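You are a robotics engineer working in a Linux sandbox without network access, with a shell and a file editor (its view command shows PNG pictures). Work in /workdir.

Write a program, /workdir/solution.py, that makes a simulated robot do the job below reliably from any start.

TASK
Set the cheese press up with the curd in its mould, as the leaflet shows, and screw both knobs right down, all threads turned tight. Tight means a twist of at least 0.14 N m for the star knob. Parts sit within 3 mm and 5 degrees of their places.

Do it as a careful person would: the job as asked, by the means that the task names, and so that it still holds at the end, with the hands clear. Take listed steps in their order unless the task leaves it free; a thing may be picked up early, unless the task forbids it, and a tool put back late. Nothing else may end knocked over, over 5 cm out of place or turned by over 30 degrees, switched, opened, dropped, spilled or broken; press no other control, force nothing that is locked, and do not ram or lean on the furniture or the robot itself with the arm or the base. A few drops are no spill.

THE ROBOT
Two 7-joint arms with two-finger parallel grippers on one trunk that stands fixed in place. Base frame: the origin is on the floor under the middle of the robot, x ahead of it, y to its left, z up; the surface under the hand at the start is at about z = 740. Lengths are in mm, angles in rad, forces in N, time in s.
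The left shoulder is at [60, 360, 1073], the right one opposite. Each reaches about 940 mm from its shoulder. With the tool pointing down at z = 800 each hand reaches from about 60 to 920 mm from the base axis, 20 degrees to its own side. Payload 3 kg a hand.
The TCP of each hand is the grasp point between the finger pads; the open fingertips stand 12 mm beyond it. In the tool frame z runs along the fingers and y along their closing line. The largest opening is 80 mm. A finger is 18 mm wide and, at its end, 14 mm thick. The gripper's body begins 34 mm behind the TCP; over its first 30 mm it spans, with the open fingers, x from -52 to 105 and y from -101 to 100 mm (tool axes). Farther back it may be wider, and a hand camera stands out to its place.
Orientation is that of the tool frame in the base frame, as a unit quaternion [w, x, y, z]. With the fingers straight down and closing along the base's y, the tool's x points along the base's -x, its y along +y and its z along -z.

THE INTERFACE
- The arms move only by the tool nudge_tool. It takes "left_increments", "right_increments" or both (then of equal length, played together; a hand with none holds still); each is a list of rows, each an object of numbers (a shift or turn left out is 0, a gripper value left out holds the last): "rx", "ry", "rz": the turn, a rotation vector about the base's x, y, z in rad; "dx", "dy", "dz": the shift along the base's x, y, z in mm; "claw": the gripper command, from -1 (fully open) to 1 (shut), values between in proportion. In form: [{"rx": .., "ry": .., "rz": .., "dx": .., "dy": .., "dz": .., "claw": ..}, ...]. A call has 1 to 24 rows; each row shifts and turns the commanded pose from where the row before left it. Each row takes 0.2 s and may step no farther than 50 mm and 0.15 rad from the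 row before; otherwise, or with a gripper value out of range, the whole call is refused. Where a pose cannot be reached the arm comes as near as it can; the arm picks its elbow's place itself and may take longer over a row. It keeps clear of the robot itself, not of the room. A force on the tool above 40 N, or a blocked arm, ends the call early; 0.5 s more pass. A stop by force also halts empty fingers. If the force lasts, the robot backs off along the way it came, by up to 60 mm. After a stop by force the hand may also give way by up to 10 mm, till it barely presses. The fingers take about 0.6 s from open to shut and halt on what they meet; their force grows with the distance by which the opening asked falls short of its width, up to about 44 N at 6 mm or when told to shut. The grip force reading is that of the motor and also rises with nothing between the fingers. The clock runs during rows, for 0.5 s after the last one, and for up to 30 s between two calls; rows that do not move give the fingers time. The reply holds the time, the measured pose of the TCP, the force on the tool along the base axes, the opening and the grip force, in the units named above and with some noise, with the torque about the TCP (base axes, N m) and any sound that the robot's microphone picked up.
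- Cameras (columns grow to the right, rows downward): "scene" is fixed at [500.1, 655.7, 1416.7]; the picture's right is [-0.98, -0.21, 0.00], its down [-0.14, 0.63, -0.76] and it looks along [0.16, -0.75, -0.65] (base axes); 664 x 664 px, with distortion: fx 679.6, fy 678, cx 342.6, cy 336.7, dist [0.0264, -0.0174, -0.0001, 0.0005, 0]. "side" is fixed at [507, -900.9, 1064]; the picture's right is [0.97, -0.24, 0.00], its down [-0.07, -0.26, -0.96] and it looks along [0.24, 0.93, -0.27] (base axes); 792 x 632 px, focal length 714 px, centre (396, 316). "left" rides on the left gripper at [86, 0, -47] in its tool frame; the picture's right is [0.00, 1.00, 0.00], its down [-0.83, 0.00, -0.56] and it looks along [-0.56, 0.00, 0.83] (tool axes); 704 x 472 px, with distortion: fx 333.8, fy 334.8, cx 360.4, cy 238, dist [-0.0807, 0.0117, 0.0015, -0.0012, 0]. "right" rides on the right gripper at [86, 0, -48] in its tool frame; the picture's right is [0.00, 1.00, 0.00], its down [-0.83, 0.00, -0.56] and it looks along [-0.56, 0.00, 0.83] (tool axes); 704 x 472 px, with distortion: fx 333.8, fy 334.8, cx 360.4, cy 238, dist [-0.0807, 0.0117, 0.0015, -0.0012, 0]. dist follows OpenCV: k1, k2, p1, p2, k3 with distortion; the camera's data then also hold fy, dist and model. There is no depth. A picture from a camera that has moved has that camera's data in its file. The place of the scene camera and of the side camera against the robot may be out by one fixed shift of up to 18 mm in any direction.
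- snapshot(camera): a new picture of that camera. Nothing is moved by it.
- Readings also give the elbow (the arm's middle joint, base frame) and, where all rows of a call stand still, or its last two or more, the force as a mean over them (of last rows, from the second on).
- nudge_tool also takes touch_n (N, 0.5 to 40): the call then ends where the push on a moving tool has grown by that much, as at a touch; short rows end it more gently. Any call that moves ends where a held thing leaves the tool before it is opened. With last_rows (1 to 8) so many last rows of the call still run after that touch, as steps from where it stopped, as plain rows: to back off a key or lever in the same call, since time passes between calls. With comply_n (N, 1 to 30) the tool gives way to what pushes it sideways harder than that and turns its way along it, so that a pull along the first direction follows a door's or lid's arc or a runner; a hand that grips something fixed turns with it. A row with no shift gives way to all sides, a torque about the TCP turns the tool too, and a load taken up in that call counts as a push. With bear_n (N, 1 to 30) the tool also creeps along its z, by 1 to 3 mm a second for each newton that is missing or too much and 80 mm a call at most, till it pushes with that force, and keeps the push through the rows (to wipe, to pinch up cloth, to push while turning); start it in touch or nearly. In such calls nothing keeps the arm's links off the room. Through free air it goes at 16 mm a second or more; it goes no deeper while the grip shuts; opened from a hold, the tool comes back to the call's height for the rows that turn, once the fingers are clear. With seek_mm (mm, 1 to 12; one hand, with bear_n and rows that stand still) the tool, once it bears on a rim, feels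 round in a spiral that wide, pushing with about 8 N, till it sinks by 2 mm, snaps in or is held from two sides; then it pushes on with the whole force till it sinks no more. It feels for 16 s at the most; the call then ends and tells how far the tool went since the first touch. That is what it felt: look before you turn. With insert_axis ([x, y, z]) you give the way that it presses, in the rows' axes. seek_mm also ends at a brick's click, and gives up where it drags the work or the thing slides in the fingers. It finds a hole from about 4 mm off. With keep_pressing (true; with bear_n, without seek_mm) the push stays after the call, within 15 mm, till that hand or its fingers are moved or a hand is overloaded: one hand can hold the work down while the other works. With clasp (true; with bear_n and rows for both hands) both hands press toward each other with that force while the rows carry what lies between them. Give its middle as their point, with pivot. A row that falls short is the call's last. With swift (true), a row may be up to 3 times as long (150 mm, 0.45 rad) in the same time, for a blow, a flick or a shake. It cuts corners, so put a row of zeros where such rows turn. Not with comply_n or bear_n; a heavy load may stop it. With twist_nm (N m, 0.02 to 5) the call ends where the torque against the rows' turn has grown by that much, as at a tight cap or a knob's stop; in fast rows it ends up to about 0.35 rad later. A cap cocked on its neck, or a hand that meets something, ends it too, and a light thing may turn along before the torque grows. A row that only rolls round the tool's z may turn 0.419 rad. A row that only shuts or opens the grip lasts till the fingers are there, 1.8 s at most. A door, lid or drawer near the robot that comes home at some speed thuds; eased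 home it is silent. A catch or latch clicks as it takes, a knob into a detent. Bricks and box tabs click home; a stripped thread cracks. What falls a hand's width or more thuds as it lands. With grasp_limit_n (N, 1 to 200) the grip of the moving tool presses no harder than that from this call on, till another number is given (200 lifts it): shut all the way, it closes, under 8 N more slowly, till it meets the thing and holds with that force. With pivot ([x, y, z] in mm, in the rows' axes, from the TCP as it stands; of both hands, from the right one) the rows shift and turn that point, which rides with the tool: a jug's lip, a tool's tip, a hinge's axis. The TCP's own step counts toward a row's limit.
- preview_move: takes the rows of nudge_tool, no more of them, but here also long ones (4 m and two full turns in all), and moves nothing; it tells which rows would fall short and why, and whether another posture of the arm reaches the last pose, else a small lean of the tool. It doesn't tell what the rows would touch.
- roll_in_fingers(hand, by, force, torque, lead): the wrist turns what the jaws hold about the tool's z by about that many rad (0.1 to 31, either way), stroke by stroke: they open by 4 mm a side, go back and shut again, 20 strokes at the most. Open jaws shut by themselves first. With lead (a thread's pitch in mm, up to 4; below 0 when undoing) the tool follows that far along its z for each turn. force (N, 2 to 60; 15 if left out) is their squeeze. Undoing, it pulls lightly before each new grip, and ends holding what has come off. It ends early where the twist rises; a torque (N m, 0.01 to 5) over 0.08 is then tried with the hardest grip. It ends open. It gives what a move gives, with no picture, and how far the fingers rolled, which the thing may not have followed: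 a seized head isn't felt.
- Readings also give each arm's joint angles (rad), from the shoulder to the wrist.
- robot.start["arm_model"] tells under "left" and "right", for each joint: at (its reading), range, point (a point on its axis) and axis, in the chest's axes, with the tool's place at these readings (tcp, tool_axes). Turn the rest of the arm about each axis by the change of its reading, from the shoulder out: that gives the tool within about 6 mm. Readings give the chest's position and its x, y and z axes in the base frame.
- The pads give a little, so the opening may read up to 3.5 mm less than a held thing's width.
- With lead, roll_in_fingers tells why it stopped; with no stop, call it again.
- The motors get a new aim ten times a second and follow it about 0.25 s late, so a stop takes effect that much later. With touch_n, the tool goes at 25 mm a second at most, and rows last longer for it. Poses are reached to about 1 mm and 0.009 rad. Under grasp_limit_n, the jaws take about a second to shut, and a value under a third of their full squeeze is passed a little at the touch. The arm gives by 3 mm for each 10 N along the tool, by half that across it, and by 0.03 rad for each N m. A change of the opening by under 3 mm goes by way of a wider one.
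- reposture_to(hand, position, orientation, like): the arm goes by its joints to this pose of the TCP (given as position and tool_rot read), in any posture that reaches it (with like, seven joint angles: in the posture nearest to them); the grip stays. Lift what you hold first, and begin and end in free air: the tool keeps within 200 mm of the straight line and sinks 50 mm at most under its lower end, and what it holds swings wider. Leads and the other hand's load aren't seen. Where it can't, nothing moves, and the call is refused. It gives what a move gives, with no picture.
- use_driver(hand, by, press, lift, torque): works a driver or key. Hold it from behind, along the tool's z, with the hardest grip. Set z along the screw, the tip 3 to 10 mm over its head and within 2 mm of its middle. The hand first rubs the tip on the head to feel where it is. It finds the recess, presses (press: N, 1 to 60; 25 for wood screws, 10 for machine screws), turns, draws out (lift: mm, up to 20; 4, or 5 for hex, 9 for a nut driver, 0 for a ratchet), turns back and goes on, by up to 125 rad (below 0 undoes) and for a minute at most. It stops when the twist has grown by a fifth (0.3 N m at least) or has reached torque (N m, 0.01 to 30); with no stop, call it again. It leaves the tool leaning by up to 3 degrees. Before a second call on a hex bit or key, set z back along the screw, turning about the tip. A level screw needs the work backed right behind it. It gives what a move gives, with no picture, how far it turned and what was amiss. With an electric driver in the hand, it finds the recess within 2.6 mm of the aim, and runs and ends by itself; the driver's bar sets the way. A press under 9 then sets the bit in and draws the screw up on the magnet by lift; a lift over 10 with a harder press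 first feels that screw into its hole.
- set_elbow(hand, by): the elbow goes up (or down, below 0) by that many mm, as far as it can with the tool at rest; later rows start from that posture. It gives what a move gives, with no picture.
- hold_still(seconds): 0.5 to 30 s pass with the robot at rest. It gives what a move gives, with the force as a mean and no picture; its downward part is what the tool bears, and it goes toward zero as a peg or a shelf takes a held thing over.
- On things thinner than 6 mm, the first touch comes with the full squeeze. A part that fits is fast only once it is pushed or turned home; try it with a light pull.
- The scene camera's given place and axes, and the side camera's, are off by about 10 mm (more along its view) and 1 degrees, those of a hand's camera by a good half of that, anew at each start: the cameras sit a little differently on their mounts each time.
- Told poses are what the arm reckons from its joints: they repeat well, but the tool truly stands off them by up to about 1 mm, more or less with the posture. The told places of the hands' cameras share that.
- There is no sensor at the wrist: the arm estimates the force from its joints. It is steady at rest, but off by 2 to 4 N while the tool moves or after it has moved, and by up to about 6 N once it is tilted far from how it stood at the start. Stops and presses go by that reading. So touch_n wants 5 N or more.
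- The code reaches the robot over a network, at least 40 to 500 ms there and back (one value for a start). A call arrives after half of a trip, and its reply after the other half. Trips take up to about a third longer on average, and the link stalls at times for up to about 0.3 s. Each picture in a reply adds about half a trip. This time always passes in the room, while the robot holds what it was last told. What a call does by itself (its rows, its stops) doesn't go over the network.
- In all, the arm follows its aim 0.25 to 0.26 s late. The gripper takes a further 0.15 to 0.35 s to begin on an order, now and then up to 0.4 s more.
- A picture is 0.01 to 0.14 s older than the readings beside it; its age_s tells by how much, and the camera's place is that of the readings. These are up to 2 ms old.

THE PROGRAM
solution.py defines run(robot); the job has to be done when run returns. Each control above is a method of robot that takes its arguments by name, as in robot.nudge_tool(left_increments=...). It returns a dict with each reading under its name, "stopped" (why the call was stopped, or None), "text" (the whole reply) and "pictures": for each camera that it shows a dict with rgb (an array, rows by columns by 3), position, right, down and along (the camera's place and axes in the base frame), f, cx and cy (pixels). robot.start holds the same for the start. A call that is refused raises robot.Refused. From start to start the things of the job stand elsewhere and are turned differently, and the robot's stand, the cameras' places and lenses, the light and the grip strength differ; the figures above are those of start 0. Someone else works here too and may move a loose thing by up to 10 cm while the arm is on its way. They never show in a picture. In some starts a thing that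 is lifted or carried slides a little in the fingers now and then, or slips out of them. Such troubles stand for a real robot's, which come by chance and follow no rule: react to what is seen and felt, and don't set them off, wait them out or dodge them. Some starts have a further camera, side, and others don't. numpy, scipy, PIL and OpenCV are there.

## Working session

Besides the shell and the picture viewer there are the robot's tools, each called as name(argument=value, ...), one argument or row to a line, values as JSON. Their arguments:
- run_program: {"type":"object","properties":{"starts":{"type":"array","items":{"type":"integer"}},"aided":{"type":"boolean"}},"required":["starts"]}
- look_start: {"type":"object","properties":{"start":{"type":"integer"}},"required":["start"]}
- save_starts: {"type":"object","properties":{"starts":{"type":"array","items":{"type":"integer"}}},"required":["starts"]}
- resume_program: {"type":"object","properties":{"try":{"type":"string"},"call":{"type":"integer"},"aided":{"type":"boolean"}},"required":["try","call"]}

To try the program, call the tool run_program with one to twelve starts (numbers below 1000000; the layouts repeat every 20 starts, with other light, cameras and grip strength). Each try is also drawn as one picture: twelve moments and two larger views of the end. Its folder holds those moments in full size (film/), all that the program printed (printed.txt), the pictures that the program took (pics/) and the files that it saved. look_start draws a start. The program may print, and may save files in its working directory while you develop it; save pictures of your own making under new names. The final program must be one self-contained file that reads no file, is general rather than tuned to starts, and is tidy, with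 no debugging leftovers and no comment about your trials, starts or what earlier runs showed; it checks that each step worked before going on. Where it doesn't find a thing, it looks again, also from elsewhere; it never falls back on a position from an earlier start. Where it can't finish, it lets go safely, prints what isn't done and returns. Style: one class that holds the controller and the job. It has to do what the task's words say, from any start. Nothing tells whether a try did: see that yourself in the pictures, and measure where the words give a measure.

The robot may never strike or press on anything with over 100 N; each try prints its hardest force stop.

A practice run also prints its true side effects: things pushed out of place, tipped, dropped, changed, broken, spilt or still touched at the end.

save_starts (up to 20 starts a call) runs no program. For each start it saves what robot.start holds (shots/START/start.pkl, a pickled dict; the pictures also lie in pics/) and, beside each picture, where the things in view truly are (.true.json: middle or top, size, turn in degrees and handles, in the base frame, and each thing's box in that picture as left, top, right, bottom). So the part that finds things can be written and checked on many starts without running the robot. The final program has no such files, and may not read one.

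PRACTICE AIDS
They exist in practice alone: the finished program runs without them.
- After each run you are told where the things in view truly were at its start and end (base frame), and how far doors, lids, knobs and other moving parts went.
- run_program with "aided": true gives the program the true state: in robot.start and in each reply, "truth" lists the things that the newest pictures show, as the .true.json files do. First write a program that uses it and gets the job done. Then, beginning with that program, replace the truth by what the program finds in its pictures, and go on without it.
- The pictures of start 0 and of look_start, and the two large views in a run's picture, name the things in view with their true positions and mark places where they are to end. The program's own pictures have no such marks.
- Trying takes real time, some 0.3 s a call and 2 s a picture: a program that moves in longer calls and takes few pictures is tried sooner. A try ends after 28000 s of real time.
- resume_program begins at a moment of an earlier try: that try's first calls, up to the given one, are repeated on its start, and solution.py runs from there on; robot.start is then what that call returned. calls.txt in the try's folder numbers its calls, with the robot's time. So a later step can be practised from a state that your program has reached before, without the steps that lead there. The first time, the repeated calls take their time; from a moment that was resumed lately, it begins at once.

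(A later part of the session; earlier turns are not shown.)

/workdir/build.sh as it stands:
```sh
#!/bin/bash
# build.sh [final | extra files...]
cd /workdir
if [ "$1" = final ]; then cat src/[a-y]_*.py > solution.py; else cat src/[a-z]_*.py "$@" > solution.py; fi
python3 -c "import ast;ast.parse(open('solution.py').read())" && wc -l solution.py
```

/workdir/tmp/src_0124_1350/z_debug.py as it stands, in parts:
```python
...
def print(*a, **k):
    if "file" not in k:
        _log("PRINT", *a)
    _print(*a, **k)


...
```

```bash
cd /workdir && cat src/a_geom.py src/e_plan.py
```

```text
"""Assembles the cheese press as its leaflet shows and screws both knobs down.

Every thing is known by a small solid model. Models are fitted to the edges in the hand
cameras' pictures, both where they lie and while they are held; grips and paths are chosen
against the same models. Lengths are in mm, angles in rad, poses are 4 x 4 matrices.
"""
import collections
import contextlib
import itertools
import math
from types import SimpleNamespace as Record

import cv2
import numpy as np
from numpy.linalg import inv as inverse
from scipy.optimize import linprog
from scipy.spatial.transform import Rotation

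# ---------------------------------------------------------------- geometry

X, Y, Z = np.eye(3)
DEG = math.pi / 180


def unit(v):
    return v / np.maximum(np.linalg.norm(v, axis=-1, keepdims=True), 1e-9)


def wrap(angle):
    return (angle + math.pi) % (2 * math.pi) - math.pi


def shift(x=0.0, y=0.0, z=0.0):
    pose = np.eye(4)
    pose[:3, 3] = x, y, z
    return pose


def turn(vector):
    pose = np.eye(4)
    pose[:3, :3] = cv2.Rodrigues(np.array(vector, float))[0]
    return pose


def turn_between(a, b):
    """The shortest turn that takes direction a to direction b."""
    axis = np.cross(a, b)
    return turn(unit(axis) * math.atan2(np.linalg.norm(axis), np.dot(a, b)))


def turn_vector(pose):
    return Rotation.from_matrix(pose[:3, :3]).as_rotvec()


def angle_between(a, b):
    return math.atan2(np.linalg.norm(np.cross(a, b)), np.dot(a, b))


def carry(pose, points):
    return np.asarray(points, float) @ pose[:3, :3].T + pose[:3, 3]


def nudged(pose, change):
    """The pose shifted by change[:3] and turned about its own origin by change[3:6]."""
    moved = turn(change[3:6]) @ pose
    moved[:3, 3] = pose[:3, 3] + change[:3]
    return moved


def difference(start, end):
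    """The change for which nudged(start, change) is end."""
    return np.r_[end[:3, 3] - start[:3, 3], turn_vector(end @ inverse(start))]


def heading(pose):
    return math.atan2(pose[1, 0], pose[0, 0])


FULL_CIRCLE = np.array([turn(angle * DEG * Z) for angle in range(0, 360, 10)])


# ---------------------------------------------------------------- reach, clearance, grips and paths

SHOULDERS = {"left": np.array([60.0, 360.0, 1073.0]), "right": np.array([60.0, -360.0, 1073.0])}
SIDES = {"left": 1, "right": -1}
DOWN = turn(math.pi * Y)
UPPER_ARM, LOWER_ARM, LONGEST_STRETCH = 326.6, 392.8, 716.5
ROLL_RANGE = (-3.648, 2.077)
MAP_CORNER, MAP_SIZE = np.array([380, -800]), np.array([820, 1600])
MARGINS = (2, 4, 7, 11, 17, 26, 40)


def lattice(xs, ys, zs):
    return np.array(list(itertools.product(xs, ys, zs)), float)


# Points on the left hand's body in the tool's frame: palm, flanks, the plug, the handle, the box, the camera,
# its stalk and the last links. The right hand's body is the mirror image.
HAND = np.vstack([
    lattice(steps(-32, 32, 11), steps(-101, 101, 11), [-34]), lattice([-32, 32], steps(-101, 101, 11), [-56, -80, -102]),
    lattice(steps(-32, 32, 11), [-101, 101], [-100]), lattice([-22, 22], steps(-95, -47, 12), [-124]),
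    lattice([-29, 29], steps(40, 98, 12), [-124, -147]), lattice(steps(-18, 18, 12), [98], [-140]),
    lattice([-52, -42], steps(-20, 20, 11), [-39, -60, -82]), lattice(steps(73, 106, 11), steps(-17, 17, 12), [-36, -75]),
    lattice(steps(40, 68, 10), [-8, 8], [-52, -85]), *[circle(49, -z, gap=13)[:, :3] for z in range(100, 281, 30)]])
# Points on the wrist, from its middle: toward the hand, along the tool, and toward the arm's inner side.
WRIST = np.vstack([*[circle(52, z, gap=14)[:, :3] for z in steps(-56, 114, 15)], circle(40, 130, gap=14)[:, :3],
                   lattice([20, 35, 50], [52], steps(-48, 48, 16))])
WRIST = WRIST[WRIST[:, 1] > -36]
# Points on the forearm: toward the inner side, across, and back from the wrist.
FOREARM = np.vstack([circle(54, back, inner, gap=17)[:, :3] for back in steps(35, 300, 22)
                     for inner in {max(0, 76 - 0.29 * back), 0}])


def finger_points(opening):
    """Points on the ends of the fingers and of their shoulders, in the tool's frame."""
    return np.vstack([lattice(steps(low[0], high[0], 4.5), steps(low[1], high[1], 4.7), [high[2]])
                      for low, high in fingers(opening).boxes])


def corner(a, b, opposite):
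    """The angle between two sides of a triangle."""
    return np.arccos(np.clip((a ** 2 + b ** 2 - opposite ** 2) / (2 * a * b), -1, 1))


def posture(hand, tools):
    """How an arm stands, elbow up, for each of these tool poses."""
    axis = tools[:, :3, 2]
    hub = tools[:, :3, 3] - 207 * axis - SHOULDERS[hand]
    forearm = unit(unit(hub) - 0.5 * Z)
    for _ in range(4):
        ahead = unit(forearm - (forearm * axis).sum(1, keepdims=True) * axis)
        wrist = hub - 88 * ahead
        stretch = np.linalg.norm(wrist, axis=1, keepdims=True)
        slope = np.arcsin(wrist[:, 2:] / stretch) - corner(stretch, LOWER_ARM, UPPER_ARM) - 0.212
        forearm = np.cos(slope) * unit(wrist * (1, 1, 0)) + np.sin(slope) * Z
    roll = SIDES[hand] * np.arctan2(-(ahead * tools[:, :3, 1]).sum(1), -(ahead * tools[:, :3, 0]).sum(1))
    roll = np.where(roll > sum(ROLL_RANGE) / 2 + math.pi, roll - 2 * math.pi, roll)
    elbow_hinge, wrist_hinge = unit(np.cross(Z, wrist)), np.cross(ahead, axis)
    twist = np.arctan2((np.cross(wrist_hinge, elbow_hinge) * forearm).sum(1), (wrist_hinge * elbow_hinge).sum(1))
    return Record(wrist=wrist + SHOULDERS[hand], stretch=stretch[:, 0], ahead=ahead, forearm=forearm, roll=roll,
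                  inner=-SIDES[hand] * wrist_hinge, twist=SIDES[hand] * twist,
                  flex=np.arccos(np.clip((forearm * axis).sum(1), -1, 1)))


def joint_angles(hand, tool):
    """The angles of that posture for one tool pose."""
    arm, side = posture(hand, tool[None]), SIDES[hand]
    wrist, stretch = arm.wrist[0] - SHOULDERS[hand], arm.stretch[0]
    angles = (-side * math.atan2(wrist[1], wrist[0]), angle_between(Z, wrist) - corner(stretch, UPPER_ARM, LOWER_ARM) - 0.255,
              0, math.pi + 0.467 - corner(UPPER_ARM, LOWER_ARM, stretch), arm.twist[0], arm.flex[0], arm.roll[0])
    return [float(angle) for angle in angles]


def strain(hand, tools, slack=0.0):
    """A cost for each tool pose: low well within reach, endless beyond it or over at the other arm's side."""
    arm = posture(hand, tools)
    spare = np.minimum(arm.roll - ROLL_RANGE[0], ROLL_RANGE[1] - arm.roll)
    lean = np.arccos(np.clip(-tools[:, 2, 2], -1, 1))
    cost = (np.maximum(arm.stretch - 675, 0) / 20) ** 2 + 4 * np.maximum(0.5 - spare, 0) + 0.6 * (lean / 0.35) ** 2
    fine = ((arm.stretch < LONGEST_STRETCH + slack) & (np.minimum(spare, arm.flex - 0.1) > 0.2 - 0.03 * slack)
            & (np.abs(arm.twist) < 1.3 + 0.06 * slack) & (lean < 1.0 + 0.03 * slack) & (tools[:, 1, 3] * SIDES[hand] > -260 - 3 * slack))
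    return np.where(fine, cost + 0.05 * np.abs(arm.roll) + 4 * np.maximum(np.abs(arm.twist) - 0.8, 0), math.inf)


def map_cells(points):
    cells = np.clip((points[..., :2] - MAP_CORNER + 0.5).astype(np.int32), 0, MAP_SIZE - 1)
    return cells[..., 0] * MAP_SIZE[1] + cells[..., 1]


def relief(things, snags=(), slack=0.0):
    """The scene to plan in: a height map of the things for each margin by which they are widened, the frame that
    leads into the maps, the tool poses that went wrong before, and the slack by which limits may be passed."""
    heights = np.full(MAP_SIZE.prod(), TABLE, np.float32)
    for thing in things:
        points = carry(thing.pose, SHAPES[thing.kind].skin)
        np.maximum.at(heights, map_cells(points), points[:, 2].astype(np.float32))
    maps = [heights.reshape(MAP_SIZE)]
    for growth in np.diff(MARGINS, prepend=0):
        maps.append(cv2.dilate(maps[-1], cv2.getStructuringElement(cv2.MORPH_ELLIPSE, (2 * growth + 1,) * 2)))
    return Record(maps=[heights.ravel() for heights in maps[1:]], frame=shift(), snags=snags, slack=slack)


def spread_out(tools, points):
    return points.astype(np.float32) @ tools[:, :3, :3].transpose(0, 2, 1).astype(np.float32) + tools[:, None, :3, 3]


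def rises(scene, hand, tools, opening, load=None):
    """How far each tool pose would have to rise for the arm to clear everything, by ever wider margins."""
    arm = posture(hand, tools)
    wrists, forearms = tools.copy(), tools.copy()
    wrists[:, :3] = np.stack([arm.ahead, tools[:, :3, 2], arm.inner, arm.wrist], 2)
    forearms[:, :3] = np.stack([arm.inner, np.cross(arm.forearm, arm.inner), -arm.forearm, arm.wrist], 2)
    tools, wrists, forearms = scene.frame @ tools, scene.frame @ wrists, scene.frame @ forearms
    groups = [(spread_out(tools, finger_points(opening)), 1.0, (0, 1, 2, 4)),
              (spread_out(tools, HAND * (1, SIDES[hand], 1)), 4.0, (2, 3, 4, 5)),
              (spread_out(wrists, WRIST), 6.0, (3, 4, 5, 6)), (spread_out(forearms, FOREARM), 6.0, (3, 4, 5, 6))]
    if load is not None:
        groups.append((spread_out(tools, load), 1.0, (0, 1, 2, 4)))
    needs = []
    for points, gap, levels in groups:
        cells = map_cells(points)
        needs.append([(scene.maps[level][cells] - points[..., 2]).max(1) + gap for level in levels])
    return np.max(needs, 0)


def raised(tools, heights):
    tools = np.array(tools)
    tools[..., 2, 3] += heights
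    return tools


def judge(scene, hand, tools, opening, give, per_mm, headroom):
    """The cost of each tool pose and the rise that it needs, of which give is allowed.
    The arm must also reach the pose raised by the headroom."""
    cost = np.maximum(strain(hand, tools, scene.slack), strain(hand, raised(tools, headroom), scene.slack))
    rise, fine = np.zeros(len(tools)), np.flatnonzero(np.isfinite(cost))
    for some in np.array_split(fine, len(fine) // 400 + 1) if len(fine) else ():
        needs = np.maximum(rises(scene, hand, tools[some], opening)[:3], 0)
        options = per_mm * needs + 1.5 * (needs[:, None] < needs - 0.5).sum(1) + np.maximum(needs - give, 0)
        options[needs > give + scene.slack] = math.inf
        rise[some] = np.take_along_axis(needs, options.argmin(0)[None], 0)[0]
        cost[some] += options.min(0)
    for snag in scene.snags:
        near = np.linalg.norm((tools - snag)[:, :2, 3], axis=1) < 25
        cost += 6 * (near & (np.linalg.norm((tools - snag)[:, :3, :3], axis=(1, 2)) < 0.6))
    return cost, rise


def handling(width, tips, give, seat, entry, drop=1.0, force=200.0, support="base"):
    """width: between the pads. tips: how far the fingertips stay over the part's underside; give: how much more they may.
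    seat, entry: that underside's height over the base's, when home and when it first meets the press.
    drop: how far it may slide home after it is let go. support: what it is centred on."""
    return Record(width=width, tips=tips, give=give, seat=seat, entry=entry, drop=drop, force=force, support=support)


HANDLING = {
    "tray": handling(3, 4.5, 1, 23.8, 31),
    "mould": handling(64, 36, 7, 27.2, 33.5, support="tray"),
    "curd": handling(54, 24, 3, 27.2, 91.2, 52, 5.0, support="mould"),
    "follower": handling(16, 12, 7, 75.7, 91.2, 8, support="mould"),
    "pusher": handling(35.6, 17, 7, 83.1, 103.3, 8, support="follower"),
    "oak bar": handling(40, 3, 7, 118.4, ROD_TOP, 52),
    "spring": handling(15.6, 14, 7, 136.3, ROD_TOP, 22),
    "red bar": handling(24, 1.5, 5, 166.4, ROD_TOP, 14),
    "collar": handling(22, 1.5, 3, 178.1, ROD_TOP, 6),
    "knob": handling(34, 4.5, 7, 196.7, ROD_TOP),
}
KNOB_DOWN, PITCH, LOBE = 189.3, 1.25, math.pi / 3


def grip_pose(tips, lean):
    """The tool leaning about its closing line, its fingers' lowest point at height tips, its pads on the z axis."""
    pose = turn(lean * Y) @ DOWN
    lowest = carry(pose, finger_points(0))[:, 2].min()
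    pads = carry(pose, (float(np.clip(-9 * lean, -4, 4)), 0, 7))
    return shift(-pads[0], 0, tips - lowest) @ pose


def grips_for(kind):
    """The ways to hold a part, as tool poses in its frame; their costs; whether each is central enough to fit it;
    and the turns about its axis that leave the part the same."""
    tips, found = HANDLING[kind].tips, []
    if kind == "tray":
        for angle, side, lean, shallow in itertools.product(range(-60, 241, 10), (-1, 1), range(-30, 31, 10), (0, 3, 6)):
            site = turn(angle * DEG * Z) @ shift(50.5) @ turn(side * math.pi / 2 * Z)
            found.append((site @ grip_pose(tips + shallow, lean * DEG), 0.3 * shallow + abs(lean) / 30, True))
        turns = FULL_CIRCLE[:1]
    elif kind in BARS:
        for along, lean in itertools.product(range(-72, 73, 6), range(-36, 37, 6)):
            found.append((shift(along) @ grip_pose(tips, lean * DEG), (along / 35) ** 2, abs(along) < 50))
        turns = FULL_CIRCLE[::18]
    else:
        found = [(grip_pose(tips, lean * DEG), 0.0, True) for lean in range(-42, 43, 6)]
        turns = FULL_CIRCLE
    poses, costs, central = (np.array(column) for column in zip(*found))
    camera_low, lens_cost = np.maximum(-poses[:, 2, 0], 0), 30 if kind in BARS else 10 if kind in ("spring", "tray") else 2
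    alone = Record(kind=kind, pose=shift(780, 360, TABLE))
    opening = min(80, HANDLING[kind].width + (14 if kind == "tray" else 30))
    free = rises(relief([alone]), "left", alone.pose @ poses, opening)[0] < 0.5
    return Record(poses=poses[free], costs=(costs + lens_cost * camera_low)[free],
                  central=central[free], turns=turns)


GRIPS = {kind: grips_for(kind) for kind in PARTS}


def judge_turns(scene, hand, poses, grips, *limits):
    """The tool poses that hold a part at each of these poses with each grip, and their costs and rises."""
    tools = poses[:, None] @ grips[None]
    costs, needs = (values.reshape(tools.shape[:2]) for values in judge(scene, hand, tools.reshape(-1, 4, 4), *limits))
    return Record(tools=tools, costs=costs, rises=needs)


def best_turns(*choices):
    """For each grip, the cheapest of those."""
    found = judge_turns(*choices)
    best = found.costs.argmin(0), np.arange(found.costs.shape[1])
    return Record(tools=found.tools[best], costs=found.costs[best], rises=found.rises[best])


def picks(scene, hand, kind, pose):
    """For each grip, the best way to take a part at this pose, with the fingers wide open or else less so."""
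    how, best = HANDLING[kind], None
    poses = pose @ GRIPS[kind].turns[::6 if kind == "knob" else 1]
    for gap, extra in ((14 if kind == "tray" else 30 if kind in BARS else 20, 0.0), (9, 1.0)):
        opening = min(80, how.width + gap)
        found = best_turns(scene, hand, poses, GRIPS[kind].poses, opening, how.give, 0.5, 60)
        found.costs, found.openings = found.costs + extra + GRIPS[kind].costs, np.full(len(found.costs), opening)
        best = best or found
        better = found.costs < best.costs
        for key, values in vars(found).items():
            getattr(best, key)[better] = values[better]
    return best


def seatings(scene, hand, kind, seat, grips=None):
    """For each of these grips, or else of all, the best way to let a part go at its seat in the press."""
< truncated lines 318-430 >
...g.norm((spot - part.pose)[:2, 3]))[:60:3]:
            plan = cheapest(taking, {hand: set_downs(without, hand, kind, spot, GRIPS[kind].poses) for hand in SIDES})
            if plan.cost < 16:
                plan.part, plan.spot = part, spot
                return plan
    return None


def rim_grips(part):
    """Tool poses that hold a fallen part across its widest rim, with the closing line level."""
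    shape, found = SHAPES[part.kind], []
    rim = shape.skin[np.linalg.norm(shape.skin[:, :2], axis=1) > 0.95 * shape.radius, 2]
    lowest, inset = carry(part.pose, shape.skin)[:, 2].min(), min(6, np.ptp(rim) / 2)
    sides = part.pose @ FULL_CIRCLE[::3]
    for side in sides[np.abs(sides[:, 2, 1]) < 0.3]:
        for along, lean in itertools.product(np.unique(steps(rim.min() + inset, rim.max() - inset, 12)), range(-48, 49, 8)):
            x, y, z = carry(part.pose, along * Z)
            facing = turn(math.atan2(-side[0, 1], side[1, 1]) * Z)
            found.append(shift(x, y, lowest) @ facing @ grip_pose(max(1.5, z - lowest - 8), lean * DEG))
    return np.array(found)


def plan_righting(part, others, bare, snags):
    """How to take a fallen part and tip it, so that it comes to stand, or to lie more nearly so, or at least handier."""
    kind, width, tools = part.kind, 2 * SHAPES[part.kind].radius, rim_grips(part)
    scene, without, now = relief([part, *others], snags), relief(others, snags), way_of(kind, part.pose)
    aims = [(way.tip + share * way.basin, 6 * share ** 2 + 10 * math.sqrt(way.tip))
            for way in RESTS[kind] if way.tip < now.tip for share in (0, 0.35, 0.7, 1)]
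    aims += [(math.pi - tip, cost) for tip, cost in aims if kind in EITHER_WAY_UP] + [(now.tip, 45)]
    options = []
    for tool, (tip, cost), sign in itertools.product(tools, aims, (-1, 1)):
        angle = sign * tip - math.atan2(part.pose[:3, 2] @ np.cross(tool[:3, 1], Z), part.pose[2, 2])
        if (turn(angle * tool[:3, 1]) @ tool)[2, 2] < -0.55:
            options.append((tool, stance(kind, turn(angle * tool[:3, 1]) @ part.pose), cost))
    tools, stances, extra = (np.array(column) for column in zip(*options))
    opening, taking, best = min(80, width + 14), {}, Record(cost=math.inf)
    for hand in SIDES:
        costs, needs = judge(scene, hand, tools, opening, 2, 1.0, 60)
        taking[hand] = Record(tools=tools, costs=costs + extra, rises=needs, openings=np.full(len(tools), opening))
    spots = [spot for spot in free_spots(without, "mould" if width > 30 else "pusher", others, bare) if spot[0, 3] > 600]
    spots, grips = sorted(spots, key=lambda spot: np.linalg.norm((spot - part.pose)[:2, 3])), stances @ inverse(part.pose) @ tools
    for spot in spots[::len(spots) // 24 + 1]:
        plan = cheapest(taking, {hand: set_downs(without, hand, kind, spot, grips, width) for hand in SIDES})
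        if plan.cost < best.cost - 1.5:
            best, plan.spot, plan.stance, plan.width = plan, spot, stances[plan.grip], width
    return best


def moved(things, change):
    return [Record(kind=thing.kind, pose=change @ thing.pose) for thing in things]


def pick_cost(part, others, snags):
    scene = relief([part, *others], snags)
    if way_of(part.kind, part.pose).tip:
        steep = [tool for tool in rim_grips(part) if tool[2, 2] > -0.93]
        return min(judge(scene, hand, np.array(steep), 2 * SHAPES[part.kind].radius + 14, 2, 1.0, 60)[0].min() for hand in SIDES)
    return min(picks(scene, hand, part.kind, part.pose).costs.min() for hand in SIDES)


def best_hold(scene, path, tools, opening):
    """The cost, the hand and the one of these tool poses that go along with a path of changes best."""
    best = Record(cost=math.inf)
    for hand in SIDES:
        some = tools[np.isfinite(strain(hand, tools) + strain(hand, path[-1] @ tools))]
        if len(some):
            costs = judge_turns(scene, hand, np.array(path[:0:-3] + path[:1]), some, opening, 0, 0, 45).costs.max(0)
            if costs.min() < best.cost:
                best = Record(cost=costs.min(), hand=hand, tool=some[costs.argmin()], opening=opening, path=path)
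    return best


def slides(part, others, bare):
    """The paths, in small steps, along which a part can slide without meeting anything."""
    scene, outline = relief(others), carry(part.pose, footprint(part.kind))
    paths, seen = [[shift()]], {(0, 0)}
    for path in paths:
        ground = ground_under(carry(path[-1], outline), others).max()
        for step in ((-1, 0), (0, -1), (0, 1), (-1, -1), (-1, 1)) if len(path) < 32 else ():
            place = tuple(np.rint(path[-1][:2, 3] / 10) + step)
            change = shift(*np.multiply(place, 10))
            cells = map_cells(carry(change, outline))
            if (place not in seen and bare[cells].mean() > 0.75
                    and scene.maps[min(len(path) - 1, 1)][cells].max() < ground + 1.5):
                seen.add(place)
                paths.append([*path, change])
    return paths[1:]


# Where the fingertips press on the flat parts to draw them along.
PRESS_POINTS = {"tray": circle(43, 13, gap=22)[:, :3],
                **{kind: lattice(steps(-84, 84, 28), [0], [SHAPES[kind].height]) for kind in BARS},
                **{kind: lattice([0], [0], [SHAPES[kind].height]) for kind in ("follower", "collar", "knob")}}


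def presses_on(points):
    """Tool poses that put the fingertips on these points."""
    leans = (FULL_CIRCLE[::2, None] @ np.array([grip_pose(0, lean * DEG) for lean in range(0, 55, 6)])).reshape(-1, 4, 4)
    return np.vstack([shift(*point) @ leans for point in points])


def plan_toppling(bar, others, snags):
    """How to pull over a bar that stands on its edge: by pressing on it and drawing the fingertips toward free ground."""
    (_, (_, half, thickness)), = SHAPES[bar.kind].boxes
    scene, skin, plans = relief(others, snags), carry(bar.pose, SHAPES[bar.kind].skin), []
    presses = presses_on(carry(bar.pose, PRESS_POINTS[bar.kind] - thickness / 2 * Z) + half * Z)
    for side in (-1, 1):
        path = [shift(*side * length * bar.pose[:3, 2] * (1, 1, 0)) for length in steps(0, 2.5 * half, 10)]
        plans.append(best_hold(scene, path, presses, 4))
        plans[-1].cost += scene.maps[1][map_cells(carry(path[-1], skin))].max()
    return min(plans, key=lambda plan: plan.cost)


def plan_drag(part, others, bare, snags):
    """How to draw a flat part along the ground, by pressing on it, toward a place where it is easier to take;
    None if there is no way."""
    kind, scene, grips = part.kind, relief(others, snags), GRIPS[part.kind]
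    presses = presses_on(carry(part.pose, PRESS_POINTS[kind]))
    level = shift(*part.pose[:3, 3]) @ turn(heading(part.pose) * Z) @ grips.turns[:, None] @ grips.poses[::2]

    def rough_cost(path):
        costs = np.minimum(*(strain(hand, path[-1] @ level.reshape(-1, 4, 4)) for hand in SIDES))
        return (costs.reshape(level.shape[:2]) + grips.costs[::2]).min() + len(path) / 6

    def cost(path):
        there = Record(kind=kind, pose=resting(kind, RESTS[kind][0], path[-1] @ part.pose, others, (0, 0)))
        return pick_cost(there, others, snags) + len(path) / 6

    limit = min(pick_cost(part, others, snags), 30) - 10
    paths = sorted(slides(part, others, bare), key=rough_cost)[:40:2] if limit > 0 else []
    for path in itertools.takewhile(lambda path: cost(path) < limit, sorted(paths, key=cost)):
        for end in range(len(path), min(len(path) - 1, 4), -3):
            hold = best_hold(scene, path[:end], presses, 4)
            if hold.cost < 16:
                return hold
    return None


def trailing(base, x, bearing):
    """How the base moves, step by step, while its rod at x is drawn at this bearing and its other end trails."""
    rod, outward = carry(base, (x, 0, 0)), np.sign(x) * base[:3, 0]
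    pull, tail = carry(turn(bearing * Z), outward), rod - 210 * outward
    for distance in range(0, 181, 10):
        hitch = rod + distance * pull
        way = unit(hitch - tail)
        tail = hitch - 210 * way
        yield shift(*hitch) @ turn((math.atan2(way[1], way[0]) - math.atan2(outward[1], outward[0])) * Z) @ shift(*-rod)


def tows(base, rods, scene, bare):
    """Where the base gets to by one tow at these rods, then by two and by three: a list of journeys for each."""
    outline = carry(base, rectangle(109.8, 67.2, 0, 4.0)[:, :3])

    def risks(change):
        """How closely the base is crowded, and how much of it is off the ground that was seen."""
        cells = map_cells(carry(change, outline))
        astray = (~bare[cells]).mean()
        return np.array([(scene.maps[2][cells] > TABLE + 2).sum() + 5 * (scene.maps[0][cells] > TABLE + 2).sum() + 9 * astray,
                         astray])

    journeys, seen = [Record(change=shift(), length=0, first=None)], set()
    allowed = np.maximum(risks(shift()) + (1.5, 0), (0, 0.22))
    for _ in range(3):
        starts, journeys = journeys[::len(journeys) // 100 + 1], []
        for start, x, bearing in itertools.product(starts, rods, range(-120, 121, 20)):
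            changes = (change @ start.change for change in trailing(start.change @ base, x, bearing * DEG))
            path = list(itertools.takewhile(lambda change: (risks(change) <= allowed).all(), changes))
            for end in range(len(path) - 1, 1, -2):
                place = tuple(np.rint(carry(path[end] @ base, lattice(RODS, [0], [0]))[:, :2].ravel() / 16))
                if place not in seen:
                    seen.add(place)
                    journeys.append(Record(change=path[end], length=start.length + 100 + 10 * end,
                                           first=start.first or Record(x=x, path=path[:end + 1])))
        yield journeys


def plan_tow(press, rods, part, seat, others, bare, snags):
    """How to begin drawing the press by these rods to where the part is easier to take and to fit
    and the knobs are easier to turn; None if there is no such place."""
    base, scene, alone, kind = press[0].pose, relief([part, *others], snags), relief(press), part.kind
    opening, takes = min(80, HANDLING[kind].width + 9), {}
    tools = (part.pose @ GRIPS[kind].turns[:, None] @ GRIPS[kind].poses).reshape(-1, 4, 4)
    tools = rim_grips(part) if way_of(kind, part.pose).tip else tools
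    for hand in SIDES:
        costs = judge(scene, hand, tools, opening, 4, 0.5, 60)[0]
        takes[hand] = tools[np.argsort(costs)[:min(24, np.isfinite(costs).sum())]]

    def rough_cost(journey):
        alone.frame = inverse(journey.change)
        taking = [judge(alone, hand, tools, opening, 4, 0.5, 0)[0].min() for hand, tools in takes.items() if len(tools)]
        far = [min(np.linalg.norm(carry(journey.change @ base, (x, 0, 0))[:2] - shoulder[:2])
                   for shoulder in SHOULDERS.values()) for x in RODS]
        return min([30, *taking]) + np.maximum(np.subtract(far, 760), 0).sum() / 15 + journey.length / 100

    def hardship(change, snags=()):
        things = [*moved(press, change), *others]
        around = relief(things, snags)
        costs = [pick_cost(part, things, snags),
                 min(seatings(around, hand, kind, change @ seat).costs.min() for hand in SIDES)]
        costs += [plan_strokes(around, change @ base @ shift(x, 0, KNOB_DOWN)).cost for x in rods]
        return np.minimum(costs, 40) @ (1, 1, 0.5, 0.5)[:len(costs)]

    leans = np.array([grip_pose(ROD_TOP - 16, lean * DEG) for lean in range(-12, 25, 6)])
    grips, best, limit = (FULL_CIRCLE[::3, None] @ leans).reshape(-1, 4, 4), None, hardship(shift(), snags) - 5
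    for journeys in tows(base, rods, scene, bare):
        for journey in sorted(journeys, key=rough_cost)[:30:2]:
            cost = hardship(journey.change) + journey.length / 100
            hold = best_hold(scene, journey.first.path, base @ shift(journey.first.x) @ grips, 30) if cost < limit else None
            if hold and cost + hold.cost / 4 < limit:
                best, limit, hold.x = hold, cost + hold.cost / 4, journey.first.x
        if best and limit < 22:
            break
    return best


def sweep(hand, start, goal, count):
    """Tool poses from start to goal: round the shoulder, and with a roll that the wrist's range allows."""
    ends = []
    for tool, roll in zip((start, goal), SIDES[hand] * posture(hand, np.array([start, goal])).roll):
        x, y, z = tool[:3, 3] - SHOULDERS[hand]
        bearing = math.atan2(y, x)
        local = turn(-bearing * Z) @ tool
        lean = turn_between(-Z, local[:3, 2])
        twist = roll + wrap(heading(inverse(lean) @ local @ DOWN) - roll)
        ends.append(np.r_[bearing, math.hypot(x, y), z, twist, turn_vector(lean)])
    return np.array([shift(*SHOULDERS[hand]) @ turn(e[0] * Z) @ shift(e[1], 0, e[2]) @ turn(e[4:]) @ turn(e[3] * Z) @ DOWN
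                     for e in np.linspace(*ends, count)])


def arch(heights):
    """The lowest line without a hollow that lies over these heights."""
    line_, places = np.array(heights, float), np.arange(len(heights))
    for a, b in itertools.combinations(places, 2):
        line_[a:b + 1] = np.maximum(line_[a:b + 1], np.interp(places[a:b + 1], (a, b), (heights[a], heights[b])))
    return line_


def within_reach(hand, tools, stretch=LONGEST_STRETCH):
    """The tool poses, drawn toward the shoulder where the arm would have to stretch farther than that."""
    tools = np.array(tools)
    for _ in range(3):
        excess = np.maximum(posture(hand, tools).stretch - stretch, 0)
        tools[:, :3, 3] -= excess[:, None] * unit((tools[:, :3, 3] - SHOULDERS[hand]) * (1, 1, 0))
    return tools


def straight_up(hand, tool, height):
    """Poses from the tool's up by that height, as straight as the arm's reach allows."""
    heights = steps(0, height, 30)
    return within_reach(hand, raised([tool] * len(heights), heights), max(LONGEST_STRETCH, *posture(hand, tool[None]).stretch))


def route(scene, hand, start, goal, opening, load, floor):
    """Tool poses from over the start to over the goal, clear of everything, with nothing under the floor."""
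    turning = np.ptp(posture(hand, np.array([start, goal])).roll) + angle_between(start[:3, 2], goal[:3, 2])
    tools = sweep(hand, start, goal, int(max(np.linalg.norm((goal - start)[:2, 3]) / 14, turning / 0.1)) + 2)
    lowest = finger_points(opening) if load is None else np.vstack([finger_points(opening), load])
    heights = np.full(len(tools), -math.inf)
    heights[[0, -1]] = start[2, 3], goal[2, 3]
    for _ in range(5):
        need = np.maximum(rises(scene, hand, tools, opening, load)[3] + 12, floor - spread_out(tools, lowest)[..., 2].min(1))
        need = np.pad(tools[:, 2, 3] + need, 1, "edge")
        heights = arch(np.max([heights, need[:-2], need[1:-1], need[2:]], 0))
        tools[:, 2, 3] = heights
        if posture(hand, tools).stretch.max() < LONGEST_STRETCH + 0.5:
            break
        tools = within_reach(hand, tools)
    return tools
```

```bash
cd /workdir && ./build.sh final && (python3 -m pyflakes solution.py 2>&1 | head) ; grep -n "open(\|pickle\|truth\|print(" solution.py; cp solution.py tmp/final_A.py; cp -r src tmp/src_finalA
```

```text
2211 solution.py
python3.13: No module named pyflakes
1245:def footprint(kind):
1252:    outline, spots = footprint(kind), []
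1391:    scene, outline = relief(others), carry(part.pose, footprint(part.kind))
2197:            print("Setback:", trouble)
2207:        print("Not done: " + ", ".join(undone) if undone else "The press is set up and both knobs are tight.")
```

```bash
cd /workdir && time python3 -c "import solution; print(solution.CheesePress)" && rm -rf __pycache__
```

```text
<class 'solution.CheesePress'>
real	0m1.991s
user	0m1.978s
sys	0m0.187s
```

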